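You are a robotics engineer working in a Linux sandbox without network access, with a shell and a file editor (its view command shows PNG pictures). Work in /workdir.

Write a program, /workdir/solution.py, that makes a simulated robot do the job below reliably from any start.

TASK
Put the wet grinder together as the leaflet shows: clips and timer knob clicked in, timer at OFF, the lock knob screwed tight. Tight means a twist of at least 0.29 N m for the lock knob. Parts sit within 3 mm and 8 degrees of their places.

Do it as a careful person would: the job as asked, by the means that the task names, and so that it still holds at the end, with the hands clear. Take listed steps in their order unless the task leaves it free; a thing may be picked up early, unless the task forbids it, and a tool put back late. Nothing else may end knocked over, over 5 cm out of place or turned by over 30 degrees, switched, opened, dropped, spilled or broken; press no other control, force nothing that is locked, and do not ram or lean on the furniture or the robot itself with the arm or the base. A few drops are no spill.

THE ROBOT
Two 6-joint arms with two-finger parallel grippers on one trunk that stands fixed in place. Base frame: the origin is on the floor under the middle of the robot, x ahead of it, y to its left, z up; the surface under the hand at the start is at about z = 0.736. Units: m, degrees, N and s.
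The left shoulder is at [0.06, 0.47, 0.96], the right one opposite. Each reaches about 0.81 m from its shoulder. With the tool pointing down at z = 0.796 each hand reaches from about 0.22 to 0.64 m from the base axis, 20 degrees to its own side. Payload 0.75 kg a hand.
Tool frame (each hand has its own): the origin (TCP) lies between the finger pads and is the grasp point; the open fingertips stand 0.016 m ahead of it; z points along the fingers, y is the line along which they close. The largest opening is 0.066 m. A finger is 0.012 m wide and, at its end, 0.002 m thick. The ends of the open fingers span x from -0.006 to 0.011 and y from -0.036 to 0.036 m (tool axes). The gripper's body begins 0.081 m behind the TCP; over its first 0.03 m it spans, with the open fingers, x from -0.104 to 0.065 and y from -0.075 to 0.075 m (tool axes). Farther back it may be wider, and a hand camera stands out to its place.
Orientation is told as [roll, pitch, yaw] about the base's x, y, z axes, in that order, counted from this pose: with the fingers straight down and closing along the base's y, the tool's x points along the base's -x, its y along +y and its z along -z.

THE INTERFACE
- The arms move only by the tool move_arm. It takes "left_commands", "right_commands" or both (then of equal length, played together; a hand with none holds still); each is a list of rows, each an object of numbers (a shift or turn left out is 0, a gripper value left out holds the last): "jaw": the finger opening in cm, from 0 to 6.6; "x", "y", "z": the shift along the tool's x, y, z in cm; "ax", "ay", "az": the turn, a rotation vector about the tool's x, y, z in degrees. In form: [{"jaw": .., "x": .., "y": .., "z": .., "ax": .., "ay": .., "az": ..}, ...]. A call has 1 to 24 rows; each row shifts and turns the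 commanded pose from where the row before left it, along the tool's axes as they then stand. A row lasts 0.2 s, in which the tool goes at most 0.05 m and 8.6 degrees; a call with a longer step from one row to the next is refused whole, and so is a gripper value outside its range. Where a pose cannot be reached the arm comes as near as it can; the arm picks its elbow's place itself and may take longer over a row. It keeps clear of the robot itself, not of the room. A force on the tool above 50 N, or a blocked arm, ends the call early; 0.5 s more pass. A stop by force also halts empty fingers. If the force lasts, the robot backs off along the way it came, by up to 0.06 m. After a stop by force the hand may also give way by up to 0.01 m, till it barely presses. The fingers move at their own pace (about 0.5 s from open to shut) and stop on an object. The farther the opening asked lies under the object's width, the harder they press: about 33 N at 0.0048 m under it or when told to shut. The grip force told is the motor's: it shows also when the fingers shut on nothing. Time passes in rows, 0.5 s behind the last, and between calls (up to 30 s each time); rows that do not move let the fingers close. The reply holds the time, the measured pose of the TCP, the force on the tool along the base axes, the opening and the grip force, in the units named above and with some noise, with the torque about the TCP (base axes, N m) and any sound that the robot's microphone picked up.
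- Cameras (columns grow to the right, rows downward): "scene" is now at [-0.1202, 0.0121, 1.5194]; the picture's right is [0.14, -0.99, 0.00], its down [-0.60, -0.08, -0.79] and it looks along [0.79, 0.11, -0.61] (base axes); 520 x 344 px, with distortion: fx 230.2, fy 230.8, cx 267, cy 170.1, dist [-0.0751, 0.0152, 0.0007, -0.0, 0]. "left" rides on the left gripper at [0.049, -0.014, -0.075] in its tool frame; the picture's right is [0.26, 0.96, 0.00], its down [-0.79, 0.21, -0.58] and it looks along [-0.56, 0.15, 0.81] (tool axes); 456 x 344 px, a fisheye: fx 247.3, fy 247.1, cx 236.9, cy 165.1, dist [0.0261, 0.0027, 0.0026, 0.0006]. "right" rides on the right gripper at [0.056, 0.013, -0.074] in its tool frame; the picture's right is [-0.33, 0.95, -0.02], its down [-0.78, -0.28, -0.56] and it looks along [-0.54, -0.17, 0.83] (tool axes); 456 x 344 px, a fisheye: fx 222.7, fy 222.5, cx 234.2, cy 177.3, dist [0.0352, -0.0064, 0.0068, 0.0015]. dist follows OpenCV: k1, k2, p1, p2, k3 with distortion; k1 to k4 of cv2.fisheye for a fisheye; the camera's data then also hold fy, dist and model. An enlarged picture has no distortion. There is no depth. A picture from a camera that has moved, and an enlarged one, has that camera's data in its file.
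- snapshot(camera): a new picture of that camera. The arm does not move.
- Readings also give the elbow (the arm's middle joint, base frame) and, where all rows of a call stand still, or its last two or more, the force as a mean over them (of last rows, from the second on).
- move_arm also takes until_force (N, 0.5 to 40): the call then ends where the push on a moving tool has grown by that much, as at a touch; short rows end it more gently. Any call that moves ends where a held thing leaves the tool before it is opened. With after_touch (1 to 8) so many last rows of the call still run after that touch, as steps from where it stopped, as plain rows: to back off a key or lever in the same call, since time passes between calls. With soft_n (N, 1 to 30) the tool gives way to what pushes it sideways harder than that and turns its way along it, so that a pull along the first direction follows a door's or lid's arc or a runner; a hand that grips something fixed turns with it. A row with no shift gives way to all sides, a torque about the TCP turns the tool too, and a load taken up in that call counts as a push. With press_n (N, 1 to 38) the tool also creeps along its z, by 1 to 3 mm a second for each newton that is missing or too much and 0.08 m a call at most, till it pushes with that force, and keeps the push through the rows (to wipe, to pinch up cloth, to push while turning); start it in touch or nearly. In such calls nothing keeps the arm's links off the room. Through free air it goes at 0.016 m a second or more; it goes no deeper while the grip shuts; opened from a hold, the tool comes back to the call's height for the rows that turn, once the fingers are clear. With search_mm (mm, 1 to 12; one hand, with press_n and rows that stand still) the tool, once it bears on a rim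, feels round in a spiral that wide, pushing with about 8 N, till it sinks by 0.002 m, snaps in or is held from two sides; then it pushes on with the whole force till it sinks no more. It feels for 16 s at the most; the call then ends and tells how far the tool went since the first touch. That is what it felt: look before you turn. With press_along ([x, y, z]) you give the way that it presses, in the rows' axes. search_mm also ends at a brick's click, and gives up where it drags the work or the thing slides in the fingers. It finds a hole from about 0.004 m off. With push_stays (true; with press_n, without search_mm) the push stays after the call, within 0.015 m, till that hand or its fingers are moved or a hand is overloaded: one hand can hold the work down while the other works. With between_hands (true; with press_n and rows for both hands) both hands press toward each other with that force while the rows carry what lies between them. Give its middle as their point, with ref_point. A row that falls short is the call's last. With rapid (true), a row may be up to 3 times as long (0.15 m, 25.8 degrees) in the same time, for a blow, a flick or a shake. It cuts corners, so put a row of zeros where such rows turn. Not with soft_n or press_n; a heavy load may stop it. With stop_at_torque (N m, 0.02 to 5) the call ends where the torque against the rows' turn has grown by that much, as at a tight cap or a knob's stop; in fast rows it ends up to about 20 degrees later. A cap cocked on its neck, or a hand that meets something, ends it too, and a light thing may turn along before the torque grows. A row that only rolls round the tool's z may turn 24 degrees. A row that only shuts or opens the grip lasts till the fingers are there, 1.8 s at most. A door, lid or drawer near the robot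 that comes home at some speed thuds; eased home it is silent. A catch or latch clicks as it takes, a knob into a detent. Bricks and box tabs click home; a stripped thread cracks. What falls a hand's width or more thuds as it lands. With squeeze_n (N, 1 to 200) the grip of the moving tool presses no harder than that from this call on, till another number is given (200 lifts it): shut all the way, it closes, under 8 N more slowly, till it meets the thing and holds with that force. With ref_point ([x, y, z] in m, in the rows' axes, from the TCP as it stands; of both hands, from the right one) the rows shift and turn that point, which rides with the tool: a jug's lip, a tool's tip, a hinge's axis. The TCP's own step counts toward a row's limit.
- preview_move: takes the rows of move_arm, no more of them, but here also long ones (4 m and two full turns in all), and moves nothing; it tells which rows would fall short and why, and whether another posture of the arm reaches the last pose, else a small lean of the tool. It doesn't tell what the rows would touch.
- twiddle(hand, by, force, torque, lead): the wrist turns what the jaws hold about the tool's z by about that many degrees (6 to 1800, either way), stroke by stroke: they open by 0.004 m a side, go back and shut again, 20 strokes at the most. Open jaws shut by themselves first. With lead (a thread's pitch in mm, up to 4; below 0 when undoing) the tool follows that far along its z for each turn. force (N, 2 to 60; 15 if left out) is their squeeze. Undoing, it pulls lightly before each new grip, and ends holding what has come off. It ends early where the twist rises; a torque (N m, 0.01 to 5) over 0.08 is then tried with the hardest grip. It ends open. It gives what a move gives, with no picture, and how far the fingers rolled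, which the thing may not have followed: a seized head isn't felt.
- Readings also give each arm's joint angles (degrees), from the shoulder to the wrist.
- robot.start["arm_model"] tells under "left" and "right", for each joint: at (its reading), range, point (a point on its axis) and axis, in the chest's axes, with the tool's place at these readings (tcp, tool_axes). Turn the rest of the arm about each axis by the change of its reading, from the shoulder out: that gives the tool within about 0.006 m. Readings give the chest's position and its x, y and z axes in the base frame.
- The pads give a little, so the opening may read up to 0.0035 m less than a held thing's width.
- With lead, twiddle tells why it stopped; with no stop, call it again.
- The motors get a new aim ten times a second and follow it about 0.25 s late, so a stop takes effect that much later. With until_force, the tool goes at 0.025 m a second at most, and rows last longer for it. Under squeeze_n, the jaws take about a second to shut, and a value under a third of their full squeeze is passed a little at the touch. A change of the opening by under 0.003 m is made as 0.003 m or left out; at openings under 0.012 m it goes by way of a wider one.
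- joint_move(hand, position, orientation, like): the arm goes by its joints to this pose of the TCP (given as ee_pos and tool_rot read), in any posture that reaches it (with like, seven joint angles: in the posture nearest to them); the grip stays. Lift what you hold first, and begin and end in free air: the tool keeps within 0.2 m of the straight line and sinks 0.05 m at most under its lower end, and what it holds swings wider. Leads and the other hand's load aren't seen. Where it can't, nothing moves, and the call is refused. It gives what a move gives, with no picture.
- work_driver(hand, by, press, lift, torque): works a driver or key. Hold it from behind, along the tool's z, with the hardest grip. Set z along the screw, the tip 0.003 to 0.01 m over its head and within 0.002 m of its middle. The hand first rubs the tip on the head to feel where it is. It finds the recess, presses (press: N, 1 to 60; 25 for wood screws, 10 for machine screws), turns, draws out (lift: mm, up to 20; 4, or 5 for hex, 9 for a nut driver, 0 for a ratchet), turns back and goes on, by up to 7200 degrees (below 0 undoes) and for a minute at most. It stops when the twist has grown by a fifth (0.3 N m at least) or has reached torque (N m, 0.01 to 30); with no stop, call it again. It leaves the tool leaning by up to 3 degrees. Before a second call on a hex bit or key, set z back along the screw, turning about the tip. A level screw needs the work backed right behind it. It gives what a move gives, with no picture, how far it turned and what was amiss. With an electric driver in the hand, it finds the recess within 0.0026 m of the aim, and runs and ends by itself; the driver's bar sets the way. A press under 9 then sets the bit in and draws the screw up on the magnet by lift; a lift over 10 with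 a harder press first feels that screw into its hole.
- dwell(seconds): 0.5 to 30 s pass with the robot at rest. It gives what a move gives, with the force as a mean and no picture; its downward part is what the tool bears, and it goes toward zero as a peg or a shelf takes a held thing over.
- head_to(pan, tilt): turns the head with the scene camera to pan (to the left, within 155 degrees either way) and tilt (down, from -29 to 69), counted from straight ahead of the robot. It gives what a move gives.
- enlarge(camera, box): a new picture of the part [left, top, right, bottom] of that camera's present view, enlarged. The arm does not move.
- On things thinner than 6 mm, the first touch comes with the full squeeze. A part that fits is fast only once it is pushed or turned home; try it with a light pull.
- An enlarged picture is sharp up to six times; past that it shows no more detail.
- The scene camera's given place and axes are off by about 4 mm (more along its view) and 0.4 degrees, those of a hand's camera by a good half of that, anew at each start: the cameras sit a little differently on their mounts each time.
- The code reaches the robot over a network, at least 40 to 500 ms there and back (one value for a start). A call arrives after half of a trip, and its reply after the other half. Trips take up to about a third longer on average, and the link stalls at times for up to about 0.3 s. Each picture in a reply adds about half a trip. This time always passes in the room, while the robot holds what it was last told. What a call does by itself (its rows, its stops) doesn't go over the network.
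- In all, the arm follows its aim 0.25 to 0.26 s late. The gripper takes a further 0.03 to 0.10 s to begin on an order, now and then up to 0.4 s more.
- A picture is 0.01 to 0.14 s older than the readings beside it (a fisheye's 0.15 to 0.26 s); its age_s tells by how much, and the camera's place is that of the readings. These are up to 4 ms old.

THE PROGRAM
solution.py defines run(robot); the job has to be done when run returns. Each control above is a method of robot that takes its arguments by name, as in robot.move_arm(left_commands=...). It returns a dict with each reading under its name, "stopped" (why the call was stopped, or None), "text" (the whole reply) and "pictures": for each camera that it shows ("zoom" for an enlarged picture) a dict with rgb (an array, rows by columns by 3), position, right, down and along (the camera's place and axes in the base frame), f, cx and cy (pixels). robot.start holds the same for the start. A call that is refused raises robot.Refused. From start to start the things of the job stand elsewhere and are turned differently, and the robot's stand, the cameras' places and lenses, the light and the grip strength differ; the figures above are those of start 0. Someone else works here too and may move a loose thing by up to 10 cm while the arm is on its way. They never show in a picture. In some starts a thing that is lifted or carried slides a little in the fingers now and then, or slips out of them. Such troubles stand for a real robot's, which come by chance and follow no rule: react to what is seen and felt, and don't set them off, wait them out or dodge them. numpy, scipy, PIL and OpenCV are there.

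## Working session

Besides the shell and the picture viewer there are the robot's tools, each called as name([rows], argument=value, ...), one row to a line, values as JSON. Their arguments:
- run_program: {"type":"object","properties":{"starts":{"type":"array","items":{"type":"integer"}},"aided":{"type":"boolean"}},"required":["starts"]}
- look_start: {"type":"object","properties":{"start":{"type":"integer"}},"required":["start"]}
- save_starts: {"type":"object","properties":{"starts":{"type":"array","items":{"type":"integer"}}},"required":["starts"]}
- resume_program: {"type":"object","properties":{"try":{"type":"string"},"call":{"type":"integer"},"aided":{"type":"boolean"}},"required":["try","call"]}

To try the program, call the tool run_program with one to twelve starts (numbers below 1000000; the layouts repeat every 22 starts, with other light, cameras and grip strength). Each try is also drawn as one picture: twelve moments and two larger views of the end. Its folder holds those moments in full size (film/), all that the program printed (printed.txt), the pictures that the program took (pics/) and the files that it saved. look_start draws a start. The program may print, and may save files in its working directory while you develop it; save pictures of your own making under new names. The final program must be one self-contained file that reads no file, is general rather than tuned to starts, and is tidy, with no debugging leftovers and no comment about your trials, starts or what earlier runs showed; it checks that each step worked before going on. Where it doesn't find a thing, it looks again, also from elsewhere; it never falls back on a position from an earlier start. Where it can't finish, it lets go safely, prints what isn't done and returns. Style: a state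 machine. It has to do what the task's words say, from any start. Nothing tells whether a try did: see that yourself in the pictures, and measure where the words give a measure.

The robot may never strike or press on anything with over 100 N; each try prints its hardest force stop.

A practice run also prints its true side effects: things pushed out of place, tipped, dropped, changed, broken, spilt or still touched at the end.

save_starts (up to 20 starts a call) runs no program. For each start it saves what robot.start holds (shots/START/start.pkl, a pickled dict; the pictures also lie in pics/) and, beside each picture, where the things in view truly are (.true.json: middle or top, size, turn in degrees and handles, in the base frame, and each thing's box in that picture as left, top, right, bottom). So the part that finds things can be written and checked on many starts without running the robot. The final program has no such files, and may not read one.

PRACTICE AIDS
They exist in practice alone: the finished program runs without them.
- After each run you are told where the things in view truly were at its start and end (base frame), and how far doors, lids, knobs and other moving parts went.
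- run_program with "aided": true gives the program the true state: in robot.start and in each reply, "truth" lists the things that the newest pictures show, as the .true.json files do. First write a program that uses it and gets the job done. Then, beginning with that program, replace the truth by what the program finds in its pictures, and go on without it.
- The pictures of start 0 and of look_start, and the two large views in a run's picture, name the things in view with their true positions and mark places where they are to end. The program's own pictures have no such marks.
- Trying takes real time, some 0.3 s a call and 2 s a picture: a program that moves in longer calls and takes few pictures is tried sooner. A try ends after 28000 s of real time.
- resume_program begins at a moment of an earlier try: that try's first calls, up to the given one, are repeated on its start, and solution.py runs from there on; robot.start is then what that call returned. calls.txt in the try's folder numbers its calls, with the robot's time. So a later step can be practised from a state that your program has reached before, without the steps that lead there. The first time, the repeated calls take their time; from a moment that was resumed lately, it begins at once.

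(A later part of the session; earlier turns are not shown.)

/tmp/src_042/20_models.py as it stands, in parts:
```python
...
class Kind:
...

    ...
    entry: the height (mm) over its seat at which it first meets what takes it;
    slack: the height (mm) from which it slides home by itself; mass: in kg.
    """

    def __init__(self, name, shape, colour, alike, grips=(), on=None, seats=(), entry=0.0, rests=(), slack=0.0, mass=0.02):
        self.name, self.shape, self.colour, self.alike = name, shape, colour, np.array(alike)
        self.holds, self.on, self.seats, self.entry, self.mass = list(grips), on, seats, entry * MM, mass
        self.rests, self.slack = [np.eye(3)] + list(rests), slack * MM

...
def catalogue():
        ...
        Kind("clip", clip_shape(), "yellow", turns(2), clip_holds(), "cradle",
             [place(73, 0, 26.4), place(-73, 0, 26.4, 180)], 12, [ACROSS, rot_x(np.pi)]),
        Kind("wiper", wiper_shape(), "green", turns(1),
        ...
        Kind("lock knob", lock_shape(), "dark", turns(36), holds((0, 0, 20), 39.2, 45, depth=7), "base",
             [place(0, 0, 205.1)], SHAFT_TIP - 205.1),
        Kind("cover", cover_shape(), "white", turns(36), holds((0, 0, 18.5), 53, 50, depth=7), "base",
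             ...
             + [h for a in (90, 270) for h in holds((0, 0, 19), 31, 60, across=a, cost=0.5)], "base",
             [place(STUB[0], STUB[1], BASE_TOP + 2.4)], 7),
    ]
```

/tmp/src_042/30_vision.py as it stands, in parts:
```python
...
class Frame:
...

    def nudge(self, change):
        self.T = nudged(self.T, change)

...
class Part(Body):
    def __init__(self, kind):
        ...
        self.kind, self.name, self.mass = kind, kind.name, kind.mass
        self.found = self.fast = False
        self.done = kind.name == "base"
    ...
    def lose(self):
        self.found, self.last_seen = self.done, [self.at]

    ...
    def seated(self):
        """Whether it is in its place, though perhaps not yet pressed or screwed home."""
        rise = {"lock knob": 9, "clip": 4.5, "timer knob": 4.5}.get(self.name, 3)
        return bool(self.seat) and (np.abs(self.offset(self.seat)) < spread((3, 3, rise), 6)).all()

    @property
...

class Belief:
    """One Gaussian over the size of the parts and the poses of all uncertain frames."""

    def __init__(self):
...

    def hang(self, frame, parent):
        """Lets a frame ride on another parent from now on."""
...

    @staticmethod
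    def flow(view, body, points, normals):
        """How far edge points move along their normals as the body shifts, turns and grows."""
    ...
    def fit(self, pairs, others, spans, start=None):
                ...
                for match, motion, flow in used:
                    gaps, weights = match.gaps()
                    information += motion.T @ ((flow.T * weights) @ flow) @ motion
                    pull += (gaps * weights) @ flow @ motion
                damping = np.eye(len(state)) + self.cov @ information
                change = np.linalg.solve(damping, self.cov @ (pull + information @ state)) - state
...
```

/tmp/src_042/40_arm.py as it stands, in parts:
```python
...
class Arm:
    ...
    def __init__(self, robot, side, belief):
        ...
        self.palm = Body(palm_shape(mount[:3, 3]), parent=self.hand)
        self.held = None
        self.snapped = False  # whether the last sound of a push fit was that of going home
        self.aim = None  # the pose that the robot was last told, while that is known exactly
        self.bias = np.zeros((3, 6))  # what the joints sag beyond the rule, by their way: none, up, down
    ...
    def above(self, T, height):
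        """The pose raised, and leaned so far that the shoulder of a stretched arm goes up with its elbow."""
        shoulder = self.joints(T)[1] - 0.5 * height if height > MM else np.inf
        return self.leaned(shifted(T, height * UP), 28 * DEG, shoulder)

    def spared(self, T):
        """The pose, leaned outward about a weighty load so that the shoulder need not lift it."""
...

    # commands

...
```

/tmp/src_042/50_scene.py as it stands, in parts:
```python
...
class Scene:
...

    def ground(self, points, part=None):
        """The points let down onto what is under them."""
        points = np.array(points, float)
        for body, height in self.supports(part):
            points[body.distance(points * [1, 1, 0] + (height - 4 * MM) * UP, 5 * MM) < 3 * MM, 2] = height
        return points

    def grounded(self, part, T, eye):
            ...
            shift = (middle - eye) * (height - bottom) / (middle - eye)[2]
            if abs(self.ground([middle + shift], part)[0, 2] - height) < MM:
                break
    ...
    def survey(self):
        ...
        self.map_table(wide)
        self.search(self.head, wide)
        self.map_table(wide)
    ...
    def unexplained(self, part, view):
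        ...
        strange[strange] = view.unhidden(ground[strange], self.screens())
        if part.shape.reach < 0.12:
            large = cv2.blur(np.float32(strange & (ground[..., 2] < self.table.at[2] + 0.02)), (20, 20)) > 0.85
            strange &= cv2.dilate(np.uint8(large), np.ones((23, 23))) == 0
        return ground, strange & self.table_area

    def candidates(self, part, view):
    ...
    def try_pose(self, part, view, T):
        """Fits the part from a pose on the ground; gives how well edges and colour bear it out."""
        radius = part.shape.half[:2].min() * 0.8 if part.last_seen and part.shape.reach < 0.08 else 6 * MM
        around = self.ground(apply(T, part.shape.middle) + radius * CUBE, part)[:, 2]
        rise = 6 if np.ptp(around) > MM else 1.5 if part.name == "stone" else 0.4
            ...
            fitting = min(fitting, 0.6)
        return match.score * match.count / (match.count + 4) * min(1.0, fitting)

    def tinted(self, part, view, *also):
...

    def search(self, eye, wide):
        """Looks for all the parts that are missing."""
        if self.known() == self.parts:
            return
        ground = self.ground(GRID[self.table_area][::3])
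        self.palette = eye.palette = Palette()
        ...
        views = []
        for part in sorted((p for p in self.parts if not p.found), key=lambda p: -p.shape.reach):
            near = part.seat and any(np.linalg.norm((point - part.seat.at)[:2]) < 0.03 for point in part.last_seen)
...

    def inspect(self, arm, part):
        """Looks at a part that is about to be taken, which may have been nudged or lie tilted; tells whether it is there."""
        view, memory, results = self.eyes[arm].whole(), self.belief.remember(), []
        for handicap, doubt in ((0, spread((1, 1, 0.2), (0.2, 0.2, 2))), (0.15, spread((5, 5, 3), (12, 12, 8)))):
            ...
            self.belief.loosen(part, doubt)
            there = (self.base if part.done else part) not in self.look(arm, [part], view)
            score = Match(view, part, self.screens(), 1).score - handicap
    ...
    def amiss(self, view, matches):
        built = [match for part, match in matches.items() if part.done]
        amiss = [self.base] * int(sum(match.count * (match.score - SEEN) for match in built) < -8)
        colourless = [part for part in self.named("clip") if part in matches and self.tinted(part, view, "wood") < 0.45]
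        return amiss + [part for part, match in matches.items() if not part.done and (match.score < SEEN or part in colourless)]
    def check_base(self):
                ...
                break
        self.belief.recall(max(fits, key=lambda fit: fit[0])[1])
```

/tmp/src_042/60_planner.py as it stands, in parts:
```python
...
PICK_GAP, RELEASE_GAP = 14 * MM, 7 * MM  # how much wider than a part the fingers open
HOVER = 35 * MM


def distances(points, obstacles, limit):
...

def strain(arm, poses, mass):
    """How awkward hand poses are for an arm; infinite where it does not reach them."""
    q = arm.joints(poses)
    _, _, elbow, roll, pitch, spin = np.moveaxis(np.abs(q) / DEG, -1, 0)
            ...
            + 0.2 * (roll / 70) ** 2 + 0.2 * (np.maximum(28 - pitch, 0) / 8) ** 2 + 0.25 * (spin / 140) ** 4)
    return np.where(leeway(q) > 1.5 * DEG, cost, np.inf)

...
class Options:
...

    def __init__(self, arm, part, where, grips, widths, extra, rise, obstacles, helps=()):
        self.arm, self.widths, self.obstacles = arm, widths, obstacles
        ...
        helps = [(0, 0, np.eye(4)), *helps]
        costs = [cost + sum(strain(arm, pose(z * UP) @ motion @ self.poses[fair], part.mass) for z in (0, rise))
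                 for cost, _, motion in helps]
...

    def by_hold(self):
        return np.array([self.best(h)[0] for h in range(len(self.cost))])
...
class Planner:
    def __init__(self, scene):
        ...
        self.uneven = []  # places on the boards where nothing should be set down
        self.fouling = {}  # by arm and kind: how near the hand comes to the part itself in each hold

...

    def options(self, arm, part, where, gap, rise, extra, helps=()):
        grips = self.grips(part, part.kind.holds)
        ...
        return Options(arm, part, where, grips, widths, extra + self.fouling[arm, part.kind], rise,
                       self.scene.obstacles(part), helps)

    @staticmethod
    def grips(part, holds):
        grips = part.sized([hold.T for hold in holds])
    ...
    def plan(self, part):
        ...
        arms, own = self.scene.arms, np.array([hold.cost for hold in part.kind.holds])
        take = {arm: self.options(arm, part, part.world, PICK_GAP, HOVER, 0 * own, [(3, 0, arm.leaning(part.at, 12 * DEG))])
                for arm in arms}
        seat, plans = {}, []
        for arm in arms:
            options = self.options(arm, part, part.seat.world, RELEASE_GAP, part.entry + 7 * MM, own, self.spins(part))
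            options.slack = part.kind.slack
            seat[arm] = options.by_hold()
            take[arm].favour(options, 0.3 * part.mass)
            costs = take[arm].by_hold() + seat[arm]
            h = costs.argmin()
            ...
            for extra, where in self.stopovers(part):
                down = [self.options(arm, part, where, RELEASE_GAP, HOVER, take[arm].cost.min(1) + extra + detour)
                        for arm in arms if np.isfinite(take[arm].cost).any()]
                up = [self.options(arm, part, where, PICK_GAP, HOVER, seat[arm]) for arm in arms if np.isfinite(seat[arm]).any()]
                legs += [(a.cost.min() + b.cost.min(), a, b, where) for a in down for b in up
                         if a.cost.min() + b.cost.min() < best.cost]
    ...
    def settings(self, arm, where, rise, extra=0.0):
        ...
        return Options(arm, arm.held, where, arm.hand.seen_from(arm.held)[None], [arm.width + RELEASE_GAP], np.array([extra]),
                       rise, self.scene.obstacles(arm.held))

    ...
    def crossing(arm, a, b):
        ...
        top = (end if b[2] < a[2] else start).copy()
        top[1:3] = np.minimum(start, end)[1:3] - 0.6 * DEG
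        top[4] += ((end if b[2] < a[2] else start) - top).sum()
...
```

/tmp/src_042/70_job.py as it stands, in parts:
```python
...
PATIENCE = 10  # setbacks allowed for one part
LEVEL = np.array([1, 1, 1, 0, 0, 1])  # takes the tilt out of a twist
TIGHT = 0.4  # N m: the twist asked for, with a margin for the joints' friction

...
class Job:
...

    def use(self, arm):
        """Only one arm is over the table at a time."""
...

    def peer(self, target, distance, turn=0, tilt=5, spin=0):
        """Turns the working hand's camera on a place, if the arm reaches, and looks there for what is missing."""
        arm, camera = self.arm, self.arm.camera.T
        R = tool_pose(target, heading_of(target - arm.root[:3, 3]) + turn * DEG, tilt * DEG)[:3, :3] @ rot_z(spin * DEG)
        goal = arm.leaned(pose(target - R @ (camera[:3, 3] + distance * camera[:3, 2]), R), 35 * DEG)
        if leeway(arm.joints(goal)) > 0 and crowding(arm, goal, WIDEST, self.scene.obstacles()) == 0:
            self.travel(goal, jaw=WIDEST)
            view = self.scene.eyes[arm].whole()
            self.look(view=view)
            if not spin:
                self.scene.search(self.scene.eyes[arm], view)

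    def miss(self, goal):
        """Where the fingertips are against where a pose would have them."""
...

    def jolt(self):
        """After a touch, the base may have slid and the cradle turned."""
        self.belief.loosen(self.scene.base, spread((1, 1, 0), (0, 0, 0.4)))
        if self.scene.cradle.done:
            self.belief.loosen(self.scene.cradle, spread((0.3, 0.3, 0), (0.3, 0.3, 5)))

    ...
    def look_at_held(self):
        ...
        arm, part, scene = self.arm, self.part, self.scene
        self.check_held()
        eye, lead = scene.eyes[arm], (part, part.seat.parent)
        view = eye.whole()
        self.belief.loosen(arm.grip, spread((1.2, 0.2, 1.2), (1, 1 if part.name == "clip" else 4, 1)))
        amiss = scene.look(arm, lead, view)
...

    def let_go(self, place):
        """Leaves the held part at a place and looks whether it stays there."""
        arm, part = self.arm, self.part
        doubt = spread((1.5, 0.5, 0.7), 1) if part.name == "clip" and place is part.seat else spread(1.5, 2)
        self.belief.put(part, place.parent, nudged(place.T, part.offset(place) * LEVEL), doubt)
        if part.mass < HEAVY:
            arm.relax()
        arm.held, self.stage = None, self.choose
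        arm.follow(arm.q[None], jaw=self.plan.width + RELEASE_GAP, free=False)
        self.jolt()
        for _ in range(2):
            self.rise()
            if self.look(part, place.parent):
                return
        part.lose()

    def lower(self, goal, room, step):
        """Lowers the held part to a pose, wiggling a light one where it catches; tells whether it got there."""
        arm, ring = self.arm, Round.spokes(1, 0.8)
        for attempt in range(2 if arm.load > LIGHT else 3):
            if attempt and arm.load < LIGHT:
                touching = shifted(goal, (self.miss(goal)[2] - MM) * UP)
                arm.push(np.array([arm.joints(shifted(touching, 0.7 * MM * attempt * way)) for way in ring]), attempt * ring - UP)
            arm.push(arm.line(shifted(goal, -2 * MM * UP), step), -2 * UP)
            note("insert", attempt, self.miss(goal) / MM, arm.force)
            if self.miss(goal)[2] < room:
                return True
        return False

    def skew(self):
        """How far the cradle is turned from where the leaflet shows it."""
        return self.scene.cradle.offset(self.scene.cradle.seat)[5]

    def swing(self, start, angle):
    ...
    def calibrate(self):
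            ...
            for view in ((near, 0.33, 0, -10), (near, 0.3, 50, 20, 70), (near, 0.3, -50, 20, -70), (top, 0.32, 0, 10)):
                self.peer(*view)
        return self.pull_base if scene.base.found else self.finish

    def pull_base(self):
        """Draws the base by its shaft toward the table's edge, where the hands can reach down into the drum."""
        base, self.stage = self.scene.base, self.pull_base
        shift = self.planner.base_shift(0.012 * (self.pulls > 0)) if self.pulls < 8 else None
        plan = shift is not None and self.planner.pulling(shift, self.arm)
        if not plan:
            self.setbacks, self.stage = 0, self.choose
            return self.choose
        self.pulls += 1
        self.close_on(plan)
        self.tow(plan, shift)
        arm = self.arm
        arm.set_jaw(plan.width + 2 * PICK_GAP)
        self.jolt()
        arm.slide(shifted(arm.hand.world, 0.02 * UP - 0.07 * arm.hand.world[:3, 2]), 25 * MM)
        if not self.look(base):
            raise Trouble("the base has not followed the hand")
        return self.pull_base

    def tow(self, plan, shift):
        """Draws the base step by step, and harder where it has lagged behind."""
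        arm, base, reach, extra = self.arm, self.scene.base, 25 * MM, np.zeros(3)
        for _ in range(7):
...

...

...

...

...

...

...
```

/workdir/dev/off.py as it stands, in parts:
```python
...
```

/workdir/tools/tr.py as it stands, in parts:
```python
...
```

```bash
cd /workdir && for s in 1 5 2; do echo "# $s"; grep "pulled\|blocked\|== pull" runs/042_start$s/log.txt | cut -c1-120 | sed 's/the left arm was stopped//; s/the right arm was stopped//' | head -34; done
```

```text
# 1
44 54s == pull_base coupling cpu 26
54 69s pulled right [-25.0, 0.0, 0.0] [-14.1, -5.4, 0.0] [-3.7, 2.0, 0.0] -169.4
57 74s pulled right [-40.0, 2.1, 0.0] [-25.7, -4.8, -0.0] [-8.5, 4.6, 0.0] -169.5
58 78s : stopped in row 16 (right hand): the arm was blocked; 
61 80s pulled right [-50.6, 7.2, 0.0] [-28.8, -5.6, -0.0] [-14.0, 9.3, 0.0] -169.7
62 82s : stopped in row 6 (right hand): the arm was blocked; t
65 84s pulled right [-40.0, 15.0, 0.0] [0.014, -0.057, -0.0] [-14.0, 14.0, 0.0] -169.1
66 86s : stopped in row 5 (right hand): the arm was blocked; t
69 88s pulled right [-23.8, 7.9, 0.0] [-0.9, -0.2, 0.0] [-14.0, 14.0, 0.0] -169.1
70 90s : stopped in row 5 (right hand): the arm was blocked; t
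73 92s pulled right [-24.3, 9.1, 0.0] [0.121, 0.071, -0.0] [-14.0, 14.0, 0.0] -169.0
74 94s : stopped in row 5 (right hand): the arm was blocked; t
77 95s pulled right [-23.5, 8.8, 0.0] [-0.092, -0.134, 0.0] [-14.0, 14.0, 0.0] -169.0
80 98s == pull_base coupling cpu 32
90 111s pulled right [-23.4, 8.8, 0.0] [-9.5, -0.2, 0.0] [-4.8, 3.2, 0.0] -169.4
93 115s pulled right [-31.7, 13.6, 0.0] [-9.0, -0.3, 0.0] [-12.7, 8.1, 0.0] -169.7
94 118s : stopped in row 6 (right hand): the arm was blocked; t
97 119s pulled right [-25.0, 15.0, 0.0] [-0.085, -0.121, -0.0] [-14.0, 13.4, 0.0] -169.6
98 121s : stopped in row 5 (right hand): the arm was blocked; t
101 123s pulled right [-21.6, 12.9, 0.0] [0.135, 0.045, -0.0] [-14.0, 14.0, 0.0] -169.6
102 125s : stopped in row 5 (right hand): the arm was blocked; t
105 127s pulled right [-21.6, 12.9, 0.0] [0.015, -0.045, -0.0] [-14.0, 14.0, 0.0] -169.6
106 129s : stopped in row 5 (right hand): the arm was blocked; t
109 130s pulled right [-21.5, 12.9, 0.0] [-0.04, 0.101, 0.0] [-14.0, 14.0, 0.0] -169.5
110 132s : stopped in row 5 (right hand): the arm was blocked; t
113 134s pulled right [-21.5, 12.9, 0.0] [0.001, -0.059, -0.0] [-14.0, 14.0, 0.0] -169.6
116 137s == pull_base coupling cpu 36
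126 150s pulled right [-21.4, 12.9, 0.0] [-3.5, -0.3, 0.0] [-6.3, 4.7, 0.0] -169.5
127 153s : stopped in row 10 (right hand): the arm was blocked; 
130 155s pulled right [-20.0, 15.0, 0.0] [0.027, 0.037, -0.0] [-13.3, 9.9, 0.0] -169.3
131 157s : stopped in row 5 (right hand): the arm was blocked; t
134 159s pulled right [-20.0, 15.0, 0.0] [-0.0, -0.01, -0.0] [-14.0, 14.0, 0.0] -169.2
135 160s : stopped in row 5 (right hand): the arm was blocked; t
138 162s pulled right [-20.0, 15.0, 0.0] [-0.117, -0.138, 0.0] [-14.0, 14.0, 0.0] -169.2
# 5
32 54s == pull_base coupling cpu 22
44 75s pulled left [-22.8, -10.3, 0.0] [-12.7, -4.2, -0.0] [-3.5, -2.2, 0.0] 6.6
47 80s pulled left [-35.1, -15.6, 0.0] [-20.6, -5.1, -0.0] [-8.5, -5.9, 0.0] 6.3
48 84s : stopped in row 13 (left hand): the arm was blocked; th
51 86s pulled left [-41.4, -20.7, 0.0] [-14.1, -2.8, -0.0] [-14.0, -12.2, 0.0] 6.7
52 88s : stopped in row 5 (left hand): the arm was blocked; the
55 90s pulled left [-33.3, -21.2, 0.0] [-0.68, -0.042, 0.0] [-14.0, -14.0, 0.0] 6.9
56 92s : stopped in row 5 (left hand): the arm was blocked; the
59 94s pulled left [-21.7, -13.8, 0.0] [-1.4, -0.2, -0.0] [-14.0, -14.0, 0.0] 6.8
60 96s : stopped in row 5 (left hand): the arm was blocked; the
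63 98s pulled left [-22.3, -14.2, 0.0] [-0.853, -0.428, -0.0] [-14.0, -14.0, 0.0] 6.2
64 101s : stopped in row 5 (left hand): the arm was blocked; the
67 103s pulled left [-21.9, -13.9, 0.0] [-0.111, 0.041, 0.0] [-14.0, -14.0, 0.0] 6.0
70 107s == pull_base coupling cpu 30
80 121s pulled left [-21.1, -13.4, 0.0] [-10.7, -5.7, -0.0] [-3.5, -2.8, 0.0] 5.6
83 126s pulled left [-30.9, -20.6, 0.0] [-9.5, -5.5, 0.0] [-11.0, -8.2, 0.0] 4.6
84 130s : stopped in row 10 (left hand): the arm was blocked; th
87 132s pulled left [-32.2, -16.1, 0.0] [-12.4, -4.5, -0.0] [-14.0, -12.3, 0.0] 4.5
88 134s : stopped in row 5 (left hand): the arm was blocked; the
91 136s pulled left [-25.0, -20.0, 0.0] [-0.104, 0.016, 0.0] [-14.0, -14.0, 0.0] 4.5
92 138s : stopped in row 5 (left hand): the arm was blocked; the
95 140s pulled left [-19.6, -15.7, 0.0] [0.124, -0.007, 0.0] [-14.0, -14.0, 0.0] 4.5
96 143s : stopped in row 5 (left hand): the arm was blocked; the
99 145s pulled left [-19.6, -15.7, 0.0] [-0.007, 0.001, -0.0] [-14.0, -14.0, 0.0] 4.5
100 147s : stopped in row 5 (left hand): the arm was blocked; the
103 149s pulled left [-19.5, -15.6, 0.0] [0.048, 0.012, 0.0] [-14.0, -14.0, 0.0] 4.4
106 153s == pull_base coupling cpu 35
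116 166s pulled left [-19.5, -15.6, 0.0] [-0.125, -0.0, -0.0] [-6.8, -5.5, 0.0] 4.4
117 170s : stopped in row 10 (left hand): the arm was blocked; th
120 172s pulled left [-19.6, -15.7, 0.0] [-0.024, -0.166, 0.0] [-13.6, -10.9, 0.0] 4.4
121 174s : stopped in row 5 (left hand): the arm was blocked; the
124 176s pulled left [-19.7, -15.7, 0.0] [-0.057, -0.092, -0.0] [-14.0, -14.0, 0.0] 4.4
125 178s : stopped in row 5 (left hand): the arm was blocked; the
128 180s pulled left [-19.6, -15.7, 0.0] [-0.025, 0.004, 0.0] [-14.0, -14.0, 0.0] 4.5
# 2
30 51s == pull_base coupling cpu 19
43 76s pulled left [-23.9, -7.4, 0.0] [-34.1, -13.4, -0.0] [3.5, 2.0, 0.0] 12.9
46 80s pulled left [-30.0, -5.0, 0.0] [-28.8, -3.9, -0.0] [3.2, 1.4, 0.0] 13.1
49 84s == pull_base coupling cpu 25
104 206s TROUBLE : stopped in row 7 (right hand): the arm was blocked; the commanded pose is no
107 210s TROUBLE : stopped in row 7 (right hand): the arm was blocked; the commanded pose is no
110 214s TROUBLE : stopped in row 8 (right hand): the arm was blocked; the commanded pose is no
113 219s TROUBLE : stopped in row 10 (right hand): the arm was blocked; the commanded pose is n
116 223s TROUBLE : stopped in row 10 (right hand): the arm was blocked; the commanded pose is n
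119 227s TROUBLE : stopped in row 7 (right hand): the arm was blocked; the commanded pose is no
122 231s TROUBLE : stopped in row 7 (right hand): the arm was blocked; the commanded pose is no
```

```bash
cd /workdir && cat > /tmp/e1.py <<'EOF'
from rep import *
# ---- models
rep('src/20_models.py',
'''    slack: the height (mm) from which it slides home by itself; mass: in kg.
''','''    slack: the height (mm) from which it slides home by itself;
    proud: how high (mm) it may stand before it is pressed or screwed home; mass: in kg.
''',
'''    def __init__(self, name, shape, colour, alike, grips=(), on=None, seats=(), entry=0.0, rests=(), slack=0.0, mass=0.02):''',
'''    def __init__(self, name, shape, colour, alike, grips=(), on=None, seats=(), entry=0.0, rests=(), slack=0.0, proud=0.0,
                 mass=0.02):''',
"self.rests, self.slack = [np.eye(3)] + list(rests), slack * MM","self.rests, self.slack, self.proud = [np.eye(3)] + list(rests), slack * MM, proud",
"12, [ACROSS, rot_x(np.pi)]),","12, [ACROSS, rot_x(np.pi)], proud=4.5),",
"SHAFT_TIP - 205.1),","SHAFT_TIP - 205.1, proud=9),",
"BASE_TOP + 2.4)], 7),","BASE_TOP + 2.4)], 7, proud=4.5),")
# ---- vision
rep('src/30_vision.py',
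"self.found = self.fast = False","self.found = self.handled = self.fast = False",
"self.found, self.last_seen = self.done, [self.at]","self.found, self.last_seen = self.done, [self.at] + self.last_seen[:1]",
'''        rise = {"lock knob": 9, "clip": 4.5, "timer knob": 4.5}.get(self.name, 3)
        return bool(self.seat) and (np.abs(self.offset(self.seat)) < spread((3, 3, rise), 6)).all()
''','''        play = 8 if self.name == "drum" else 3.5
        return bool(self.seat) and (np.abs(self.offset(self.seat)) < spread((play, play, max(play, self.kind.proud + 0.5)), 6)).all()
''',
'''                    gaps, weights = match.gaps()
                    information += motion.T @ ((flow.T * weights) @ flow) @ motion
                    pull += (gaps * weights) @ flow @ motion
''','''                    stiffness, force = match.evidence(flow)
                    information += motion.T @ stiffness @ motion
                    pull += force @ motion
''',
'''

class Belief:''','''
    def evidence(self, flow):
        """What the gaps tell of the body's motion, given that blur and shadows make an outline a little too large or small."""
        gaps, weights = self.gaps()
        stiffness, force = (flow.T * weights) @ flow, (gaps * weights) @ flow
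        swelling = stiffness[6] / (stiffness[6, 6] + (self.body.shape.reach / (0.25 * MM)) ** 2)
        return stiffness - np.outer(swelling, stiffness[6]), force - swelling * force[6]


class Belief:''')
between('src/30_vision.py','    def hang(self','    def nudge(self, change):\n        self.scale','')
# ---- arm
rep('src/40_arm.py',
'''        self.held = None
''','''        self.held = None
        self.spent = False  # whether the shoulder may be too weak to lift what is held
''',
'''        """The pose raised, and leaned so far that the shoulder of a stretched arm goes up with its elbow."""
        shoulder = self.joints(T)[1] - 0.5 * height if height > MM else np.inf
        return self.leaned(shifted(T, height * UP), 28 * DEG, shoulder)
''','''        """The pose raised, and leaned so far that the shoulder goes up with a stretched elbow, or stays where it is if spent."""
        if self.held and self.spent:
            return self.spared(self.leaned(shifted(T, height * UP), 28 * DEG), 5 * height)
        shoulder = self.joints(T)[1] - 0.5 * height if height > MM else np.inf
        return self.leaned(shifted(T, height * UP), 28 * DEG, shoulder)
''')
between('src/40_arm.py','    def spared(self, T):','    # commands','''    def spared(self, T, more=0.0):
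        """The pose, leaned outward a little about a weighty load so that the shoulder need not lift it."""
        lean = self.leaning(self.tip(T), -0.1 * DEG)
        for _ in range(int(10 + 30 * self.load + 10 * more / DEG) * (self.load > LIGHT)):
            q = self.joints(T)
            if q[1] > self.q[1] or q[2] < 28 * DEG:
                break
            T = lean @ T
        return T

    def swayed(self, T, shift):
        """The pose with its tip shifted; under a weighty load, by the wrist alone."""
        wrist = apply(T, -WRIST * UP)
        lever = self.tip(T) - wrist
        return about(wrist, rotation(np.cross(lever, shift) / (lever @ lever))) @ T if self.load > LIGHT else shifted(T, shift)

''')
EOF
PYTHONPATH=tools python /tmp/e1.py; grep -n "hang\b\|deviations(" src/*.py | head; sed -n 1,75p src/10_geometry.py
```

```text
src/30_vision.py:308:    def deviations(self, frame, other):
src/60_planner.py:237:        overhang = (np.polyval(scene.front, moved[..., 1]) - moved[..., 0]).max(1)
src/60_planner.py:240:                + np.maximum(left, 0.6) + 3 * np.maximum(left, 0.62) + 0.1 * length + 1.2 * np.maximum(overhang, 0))
src/60_planner.py:241:        free = (overhang < 40 * MM) & (moved[..., 0].min(1) > 0.21) & (cost < cost[length.argmin()] - worth) & (length > 12 * MM)
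import re
from operator import itemgetter

import cv2
import numpy as np
from scipy.spatial import ConvexHull
from scipy.spatial.transform import Rotation

MM = 0.001
DEG = np.pi / 180
UP, FLAT = np.array([0.0, 0.0, 1.0]), np.array([1.0, 1.0, 0.0])
first = itemgetter(0)


# ---------------------------------------------------------------- poses

def rot_x(a):
    c, s = np.cos(a), np.sin(a)
    return np.array([[1, 0, 0], [0, c, -s], [0, s, c]])


def rot_y(a):
    c, s = np.cos(a), np.sin(a)
    return np.array([[c, 0, s], [0, 1, 0], [-s, 0, c]])


def rot_z(a):
    c, s = np.cos(a), np.sin(a)
    return np.array([[c, -s, 0], [s, c, 0], [0, 0, 1]])


def pose(p=(0, 0, 0), R=None):
    T = np.eye(4)
    T[:3, 3] = p
    if R is not None:
        T[:3, :3] = R
    return T


def inverse(T):
    return pose(-T[:3, :3].T @ T[:3, 3], T[:3, :3].T)


def apply(T, points):
    return np.asarray(points, float) @ T[:3, :3].T + T[:3, 3]


def shifted(T, by):
    return pose(T[:3, 3] + by, T[:3, :3])


def about(point, R):
    """The turn R about a point."""
    return pose(point - R @ point, R)


def rotation(vector):
    return cv2.Rodrigues(np.array(vector, float))[0]


def nudged(T, twist):
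    """T shifted and turned about its own origin, in its parent's axes."""
    return pose(T[:3, 3] + twist[:3], rotation(twist[3:]) @ T[:3, :3])


def difference(A, B):
    """The twist that nudges B into A."""
    return np.r_[A[:3, 3] - B[:3, 3], Rotation.from_matrix(A[:3, :3] @ B[:3, :3].T).as_rotvec()]


def unit(v):
    return v / (np.linalg.norm(v, axis=-1, keepdims=True) + 1e-12)


def wrap(a, period=2 * np.pi):
```

```bash
cd /workdir && grep -v "==" runs/042_start10/log.txt | sed -n 30,75p | cut -c1-170; ls runs/042_start10 | grep ck_0[4-9]
```

```text
59 110s TROUBLE the coupling has slipped out of the fingers
64 118s   look 1 base:0.82/253  base[-0.0, -0.6, -1.5]
65 118s   look 1 base:0.82/253  base[-0.2, -0.7, -1.4]
68 118s TROUBLE no hold brings the coupling to its place
69 118s   look 1 base:0.82/253  base[-0.3, -0.7, -1.3]
69 118s TROUBLE no hold brings the coupling to its place
70 118s   look 1 base:0.82/253  base[-0.4, -0.7, -1.3]
70 118s TROUBLE no hold brings the coupling to its place
71 118s   look 1 base:0.82/253  base[-0.4, -0.7, -1.3]
ck_051_choose_coupling.pkl
ck_051_pick_coupling.pkl
ck_051_pull_base_coupling.pkl
ck_058_carry_coupling.pkl
ck_059_recover_coupling.pkl
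ck_064_choose_coupling.pkl
ck_064_find_coupling.pkl
ck_068_choose_coupling.pkl
ck_068_recover_coupling.pkl
ck_069_choose_coupling.pkl
ck_069_recover_coupling.pkl
ck_070_choose_coupling.pkl
ck_070_recover_coupling.pkl
ck_071_choose_coupling.pkl
ck_071_finish_END.pkl
ck_071_finish_coupling.pkl
```

```bash
cd /workdir && cat > /tmp/t.py <<'EOF'
exec(open('/workdir/dev/off.py').read())
Arm.spent=False;Part.handled=False
J=ck('042_start10','068_choose');S=J.scene;p=J.part
print(p.middle,tilt_of(p.world)/DEG,S.table.at,[ (q.name,q.at.round(3)) for q in S.known() if np.linalg.norm(q.at-p.at)<.12])
for a in J.arms:
    own=np.zeros(len(p.kind.holds))
    o=J.planner.options(a,p,p.world,PICK_GAP,HOVER,own,[(3,0,a.leaning(p.at,12*DEG))])
    print(a.side,np.isfinite(o.cost).sum(),o.cost.min(), J.planner.fouling[a,p.kind].round(1))
    i=np.unravel_index(o.cost.argmin(),o.cost.shape);T=o.poses[i]
    for b in S.obstacles(p): 
        c=crowding(a,T,o.widths[0],[b])
        if c>0: print('  ',b.name,c)
EOF
python /tmp/t.py; python tools/tr.py 042_start10 57 71 coupling | tail -3; ls runs/042_start10/pics | tail -8
```

```text
[ 0.282 -0.275  0.742] 30.528108871463036 [-0.    -0.     0.739] [('coupling', array([ 0.284, -0.276,  0.737])), ('clip', array([ 0.304, -0.379,  0.754]))]
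left 0 inf [0. 0. 0. 0. 0. 0. 0. 0. 0. 0. 0. 0. 0. 0. 0. 0. 0. 0. 0. 0. 0. 0. 0. 0. 0.]
   base inf
   stone 77.00053629150301
    inf
    inf
right 677 0.03741231703984505 [0. 0. 0. 0. 0. 0. 0. 0. 0. 0. 0. 0. 0. 0. 0. 0. 0. 0. 0. 0. 0. 0. 0. 0. 0.]
    inf
    29.30268670559044
69 scene [('coupling', [275.0, -269.0, 754.0], -78.0, 15)]
70 scene [('coupling', [275.0, -269.0, 754.0], -78.0, 15)]
71 scene [('coupling', [275.0, -269.0, 754.0], -78.0, 15)]
085_zoom.json
085_zoom.png
086_zoom.json
086_zoom.png
087_zoom.json
087_zoom.png
089_zoom.json
089_zoom.png
```

```bash
cd /workdir && cat > /tmp/e2.py <<'EOF'
from rep import *
between('src/30_vision.py','    def deviations(self','    @staticmethod\n    def flow','')
# ---- scene
rep('src/50_scene.py',
'''    def ground(self, points, part=None):
        """The points let down onto what is under them."""
''','''    def ground(self, points, part=None, brink=3 * MM):
        """The points let down onto what is under them, or onto a board whose edge is nearer than the brink."""
''',
'''            points[body.distance(points * [1, 1, 0] + (height - 4 * MM) * UP, 5 * MM) < 3 * MM, 2] = height
''','''            margin = brink if body in self.boards else 3 * MM
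            points[body.distance(points * FLAT + (height - 4 * MM) * UP, margin + MM) < margin, 2] = height
''',
'''self.ground([middle + shift], part)[0, 2]''','''self.ground([middle + shift], part, min(part.shape.half[:2].min(), 0.02))[0, 2]''',
'''        return ground, strange & self.table_area
''','''        return ground, strange & self.table_area & (part.handled | low)
''',
'''        if part.shape.reach < 0.12:
            large = cv2.blur(np.float32(strange & (ground[..., 2] < self.table.at[2] + 0.02)), (20, 20)) > 0.85
''','''        low = ground[..., 2] < self.table.at[2] + 0.015
        if part.shape.reach < 0.12:
            large = cv2.blur(np.float32(strange & low), (20, 20)) > 0.85
''',
'''        radius = part.shape.half[:2].min() * 0.8 if part.last_seen and part.shape.reach < 0.08 else 6 * MM
''','''        radius = part.shape.half[:2].min() * 0.8 if part.last_seen and part.shape.reach < 0.08 else 6 * MM
''',
'''        return match.score * match.count / (match.count + 4) * min(1.0, fitting)
''','''        refuted = sum(np.linalg.norm(point - part.at) < 6 * MM for point in part.last_seen)
        inside = any(other.distance(part.middle[None], MM)[0] < -2 * MM for other in self.known(part))
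        return match.score * match.count / (match.count + 4) * min(1.0, fitting) * 0.85 ** refuted * (not inside)
''',
'''    def search(self, eye, wide):
        """Looks for all the parts that are missing."""
        if self.known() == self.parts:
            return
''','''    def search(self, eye, wide, wanted):
        """Looks for those of the wanted parts that are missing."""
''',
'''(p for p in self.parts if not p.found)''','''(p for p in wanted if not p.found)''',
'''self.search(self.head, wide)''','''self.search(self.head, wide, self.parts)''',
'''        built = [match for part, match in matches.items() if part.done]
        amiss = [self.base] * int(sum(match.count * (match.score - SEEN) for match in built) < -8)
''','''        built = {part: match.count * (match.score - SEEN) for part, match in matches.items() if part.done and part.name != "stone"}
        amiss = [self.base] * int(sum(built.values()) < -8 or built.get(self.cradle, 0) < -25)
''',
'''        self.belief.recall(max(fits, key=lambda fit: fit[0])[1])''','''        self.belief.recall(max(fits, key=first)[1])
        if self.cradle in matches and matches[self.cradle].score < 0.42:
            self.check_cradle()

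    def check_cradle(self):
        """Finds how far the cradle is turned on the shaft."""
        cradle, view = self.cradle, self.head.close_up(self.cradle.middle, 0.13)
        start, fits = cradle.T, []
        for angle in range(-90, 90, 3):
            cradle.T = start @ pose(R=rot_z(angle * DEG))
            _, uv, normals = view.outline(cradle, self.screens(), 6)
            fits.append((view.agreement(uv, normals, 2).sum() / (len(uv) + 20) + 0.06 * (angle == 0), cradle.T))
        cradle.T = max(fits, key=first)[1]
        self.belief.loosen(cradle, spread(0, (0, 0, 3)))
        self.belief.observe(view, [part for part in self.parts if part.done], self.screens(), [])''')
# ---- planner
rep('src/60_planner.py',
'''def strain(arm, poses, mass):
    """How awkward hand poses are for an arm; infinite where it does not reach them."""
''','''def strain(arm, poses, mass, shoulder=ANY):
    """How awkward hand poses are for an arm whose shoulder should stay in a range; infinite where it does not reach them."""
''',
'''    return np.where(leeway(q) > 1.5 * DEG, cost, np.inf)''','''    cost = cost + np.minimum(0.6 * np.abs(q[..., 1] - np.clip(q[..., 1], *shoulder)) / DEG, 5)
    return np.where(leeway(q) > 1.5 * DEG, cost, np.inf)''',
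'''HOVER = 35 * MM
''','''HOVER = 35 * MM
ANY = (-np.inf, np.inf)
''',
"extra, rise, obstacles, helps=()):","extra, rise, obstacles, helps=(), shoulder=ANY):",
"self.poses[fair], part.mass) for z","self.poses[fair], part.mass, shoulder) for z",
"    def options(self, arm, part, where, gap, rise, extra, helps=()):","    def options(self, arm, part, where, gap, rise, extra, helps=(), shoulder=ANY):",
'''                       self.scene.obstacles(part), helps)

    @staticmethod
    def grips''','''                       self.scene.obstacles(part), helps, shoulder)

    @staticmethod
    def shoulder_ranges(arm, part, point):
        """The shoulder's angles for taking a part at a point and for setting it down. It may not lift a stone far out."""
        if part.name != "stone":
            return ANY, ANY
        angle = np.clip(arm.joints(tool_pose(point, heading_of(point - arm.root[:3, 3]), 22 * DEG))[1], 28 * DEG, 47 * DEG)
        return (-np.inf, angle), (angle, np.inf)

    @staticmethod
    def grips''',
'''        take = {arm: self.options(arm, part, part.world, PICK_GAP, HOVER, 0 * own, [(3, 0, arm.leaning(part.at, 12 * DEG))])
                for arm in arms}
        seat, plans = {}, []
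        for arm in arms:
            options = self.options(arm, part, part.seat.world, RELEASE_GAP, part.entry + 7 * MM, own, self.spins(part))
            options.slack = part.kind.slack
            seat[arm] = options.by_hold()
            take[arm].favour(options, 0.3 * part.mass)
''','''        take, seat, lower, plans = {}, {}, {}, []
        for arm in arms:
            higher, lower[arm] = self.shoulder_ranges(arm, part, part.at)
            take[arm] = self.options(arm, part, part.world, PICK_GAP, HOVER, 0 * own, [(3, 0, arm.leaning(part.at, 12 * DEG))], higher)
            take[arm].shun([plan.hand for plan in self.failed if plan.arm is arm and plan.part is part])
            options = self.options(arm, part, part.seat.world, RELEASE_GAP, part.entry + 7 * MM, own, self.spins(part), lower[arm])
            options.slack = part.kind.slack
            seat[arm] = options.by_hold()
            take[arm].favour(options, 0.4 * (part.mass > HEAVY))
''',
'''take[arm].cost.min(1) + extra + detour)
''','''take[arm].cost.min(1) + extra + detour, (), lower[arm])
''',
'''                up = [self.options(arm, part, where, PICK_GAP, HOVER, seat[arm]) for arm in arms if np.isfinite(seat[arm]).any()]
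''','''                up = [self.options(arm, part, where, PICK_GAP, HOVER, seat[arm], (), self.shoulder_ranges(arm, part, where[:3, 3])[0])
                      for arm in arms if np.isfinite(seat[arm]).any()]
''',
'''    def by_hold(self):''','''    def shun(self, hands):
        """Makes the poses dearer in which the hand is turned as in one of these."""
        for hand in hands:
            self.cost += (self.poses[..., :3, :3] * hand[:3, :3]).sum((-1, -2)) > 1 + 2 * np.cos(20 * DEG)

    def by_hold(self):''',
'''        self.fouling = {}''','''        self.failed = []  # plans that did not get hold of their part
        self.fouling = {}''',
'''                       rise, self.scene.obstacles(arm.held))''','''                       rise, self.scene.obstacles(arm.held), (), (min(arm.q[1], arm.taken_at), np.inf) if arm.spent else ANY)''',
'''np.minimum(start, end)[1:3] - 0.6 * DEG''','''np.minimum(start, end)[1:3] - 0.6 * DEG * (not arm.spent)''')
rep('src/60_planner.py','(min(arm.q[1], arm.taken_at), np.inf)','(arm.q[1], np.inf)')
# ---- job
between('src/70_job.py','    def peer(self','    def miss(self','''    def peer(self, target, distance, turn=0, tilt=5, spin=0):
        """Turns the working hand's camera on a place; tells whether the arm could."""
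        arm, camera = self.arm, self.arm.camera.T
        R = tool_pose(target, heading_of(target - arm.root[:3, 3]) + turn * DEG, tilt * DEG)[:3, :3] @ rot_z(spin * DEG)
        goal = arm.leaned(pose(target - R @ (camera[:3, 3] + distance * camera[:3, 2]), R), 35 * DEG)
        free = leeway(arm.joints(goal)) > 0 and crowding(arm, goal, WIDEST, self.scene.obstacles()) == 0
        if free:
            self.travel(goal, jaw=WIDEST)
        return free

''')
rep('src/70_job.py',
'''    def jolt(self):
        """After a touch, the base may have slid and the cradle turned."""
        self.belief.loosen(self.scene.base, spread((1, 1, 0), (0, 0, 0.4)))
        if self.scene.cradle.done:
''','''    def jolt(self):
        """After a touch, the base may have slid, and the cradle turned if the hand is near it."""
        self.belief.loosen(self.scene.base, spread((1, 1, 0), (0, 0, 0.4)))
        if self.scene.cradle.done and np.linalg.norm((self.arm.hand.at - self.scene.base.at) * FLAT) < 0.095:
''',
'''                self.peer(*view)
''','''                if self.peer(*view):
                    self.look()
''',
'''        self.plan = plan = self.planner.cheapest(plans, f"no hold brings the {part.name} to its place")
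''','''        self.plan = plan = min(plans, key=lambda plan: plan.cost)
        if plan.cost > 40 * (1 + self.setbacks):
            return self.examine
''',
'''        plan, part = self.plan, self.part
        self.close_on(plan)
''','''        plan, part = self.plan, self.part
        self.planner.failed.append(plan)
        self.close_on(plan)
        self.planner.failed.remove(plan)
''',
'''        arm.held, arm.snapped, part.fast, plan.hand, self.presses = part, False, False, arm.hand.world, 0
        self.stage = self.carry
''','''        arm.held, arm.spent, arm.snapped = part, part.name == "stone", False
        part.handled, part.fast, part.last_seen = True, False, []
        plan.hand, self.presses, self.stage = arm.hand.world, 0, self.carry
''',
'''        arm, table, where = self.arm, self.scene.table, self.plan.stopover
''','''        arm, scene, where = self.arm, self.scene, self.plan.stopover
''',
'''        self.let_go(Frame(inverse(table.world) @ where, table))
''','''        support = scene.base if where[2, 3] > scene.base.at[2] + 0.06 else scene.table
        self.let_go(Frame(inverse(support.world) @ where, support))
''',
'''-3 * UP * (len(idle) < 2), stop_at_torque=TIGHT + 0.1)''','''-3 * UP * (len(idle) < 2))''',
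'''        self.setbacks = self.rounds = self.presses = 0
        return self.choose
''','''        self.setbacks = self.rounds = self.presses = 0
        return self.look_round if part is self.scene.drum and self.scene.known() != self.scene.parts else self.choose
''',
'''            self.check_held()
            self.scene.check_base()
''','''            self.check_held()
            arm.spent = arm.load > LIGHT
            self.scene.check_base()
''')
between('src/70_job.py','    def let_go(self','    def skew(self','''    def let_go(self, place):
        """Leaves the held part at a place and looks whether it stays there."""
        arm, part = self.arm, self.part
        play, proud = (1.5, part.kind.proud) if place is part.seat else (20, 0)
        offset = np.clip(part.offset(place), -spread((play, play, 0), (0, 0, 180)), spread((play, play, proud), (0, 0, 180)))
        doubt = spread((1.5, 0.5, 0.7), 1) if part.name == "clip" and proud else spread((1.5, 1.5, 0.2 + proud / 5), (0.5, 0.5, 2))
        self.belief.put(part, place.parent, nudged(place.T, offset), doubt)
        if part.mass < HEAVY:
            arm.relax()
        arm.held, self.stage = None, self.choose
        arm.follow(arm.q[None], jaw=self.plan.width + RELEASE_GAP, free=False)
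        self.jolt()
        for _ in range(2):
            self.rise()
            if self.scene.inspect(arm, part, place.parent):
                return
        part.lose()

    def lower(self, goal, room, step):
        """Lowers the held part to a pose, wiggling it where it catches; tells whether it got there."""
        arm, ring = self.arm, Round.spokes(1, 0.8)
        for attempt in range(3):
            if attempt:
                touching, radius = shifted(goal, (self.miss(goal)[2] - MM) * UP), (0.7 + min(arm.load, 0.5)) * MM * attempt
                arm.push(np.array([arm.joints(arm.swayed(touching, radius * way)) for way in ring]),
                         attempt * ring * (arm.load < LIGHT) - UP)
            arm.push(arm.line(shifted(goal, -2 * MM * UP), step), -2 * UP)
            note("insert", attempt, self.miss(goal) / MM, arm.force)
            if self.miss(goal)[2] < room:
                return True
        return False

''')
between('src/70_job.py','    def pull_base(self','    # states: one part after','''    def pull_base(self):
        """Draws the base by its shaft toward the table's edge, where the hands can reach down into the drum."""
        base, self.stage = self.scene.base, self.pull_base
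        shift = self.planner.base_shift(0.012 * (self.pulls > 0)) if self.pulls < 6 else None
        plan = shift is not None and self.planner.pulling(shift, self.arm)
        if not plan:
            self.setbacks, self.stage = 0, self.choose
            return self.choose
        self.pulls += 1
        self.close_on(plan)
        arm, before = self.arm, base.at
        self.tow(plan, shift)
        arm.set_jaw(plan.width + 2 * PICK_GAP)
        self.jolt()
        arm.slide(shifted(arm.hand.world, 0.02 * UP - 0.07 * arm.hand.world[:3, 2]), 25 * MM)
        if not self.look(base):
            raise Trouble("the base has not followed the hand")
        self.pulls += 3 * (np.linalg.norm(base.at - before) < 10 * MM)
        return self.pull_base

    def tow(self, plan, shift):
        """Draws the base step by step; where it lags behind, harder and with a little lift."""
        arm, base, reach, extra = self.arm, self.scene.base, 25 * MM, np.zeros(3)
        for k in range(7):
            step = shift * min(1, reach / np.linalg.norm(shift))
            before, way = arm.tip(arm.hand.world), self.planner.towing(arm, step)
            if len(way) < 4:
                return
            arm.push(way, 12 * unit(step) + extra + max(extra @ unit(step), 0) * UP, gentle=True)
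            note("force", arm.force, arm.q / DEG)
            arm.relax()
            after, lost = arm.tip(arm.hand.world), arm.width < plan.width - 5 * MM
            moved, lag = (after - before) * FLAT, (arm.tip(arm.pose_at(way[-1])) - after) * FLAT
            reach, extra = 25 * MM + np.linalg.norm(moved), np.clip(extra + 0.35 * lag / MM, -6, 6)
            base.T = shifted(base.T, moved / (1 + lost))
            self.belief.loosen(base, spread([4, 4, 0] + lost * np.abs(moved) / (3 * MM), (0, 0, 4)))
            self.look(base)
            note("pulled", arm.side, step / MM, moved / MM, extra, yaw_of(base.world) / DEG)
            shift = self.planner.base_shift(0.008)
            if shift is None or lost or k and np.linalg.norm(moved) < 3 * MM:
                return

''')
between('src/70_job.py','    def find(self):','    def turn_cradle(self','''    def look_round(self):
        """Looks from the head, with the hands out of the way, for all that is missing."""
        scene = self.scene
        self.use(None)
        scene.check_base()
        scene.search(scene.head, scene.overview(), scene.parts)
        return self.choose

    def find(self):
        """Looks for the missing part, first from the head and then from the hands."""
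        scene, part = self.scene, self.part
        self.look_round()
        for k, target in enumerate(scene.hiding_places(part)):
            if part.found:
                break
            self.use(self.nearer(target))
            if self.peer(target, 0.32, 40 * ((k + self.setbacks) % 3 - 1), 10):
                view = scene.eyes[self.arm].whole()
                self.look(view=view)
                scene.search(scene.eyes[self.arm], view, [part])
        if not part.found:
            raise Trouble(f"the {part.name} is not to be seen")
        return self.choose

    def examine(self):
        """Takes closer looks at a part that seems to lie where no hand can take it well."""
        part = self.part
        self.use(self.nearer(part.at))
        for turn in (-40, 40):
            if part.found and self.peer(part.at, 0.22, turn, 15) and not self.scene.inspect(self.arm, part):
                part.lose()
        raise Trouble(f"no good hold brings the {part.name} to its place")

''')
rep('src/70_job.py','''    def use(self, arm):''','''    def nearer(self, point):
        return self.arms[int(point[1] < self.scene.base.at[1])]

    def use(self, arm):''',
'LEVEL = np.array([1, 1, 1, 0, 0, 1])  # takes the tilt out of a twist\n','')
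rep('src/50_scene.py','''    def inspect(self, arm, part):
        """Looks at a part that is about to be taken, which may have been nudged or lie tilted; tells whether it is there."""
''','''    def inspect(self, arm, part, *beside):
        """Looks at a part that may have been nudged or lie tilted; tells whether it is there."""
''',"self.look(arm, [part], view)","self.look(arm, [part, *beside], view)")
EOF
PYTHONPATH=tools python /tmp/e2.py; cat tools/build.py; cat /tmp/x.py
```

```text
import glob,sys
s=''.join(open(f).read() for f in sorted(glob.glob('/workdir/src/*.py')))
for f in sys.argv[1:]: s+='\n\n'+open(f).read()
open('/workdir/solution.py','w').write(s)
compile(s,'solution.py','exec');print(len(s.splitlines()),'lines')
STOP=lambda s,p:False
```

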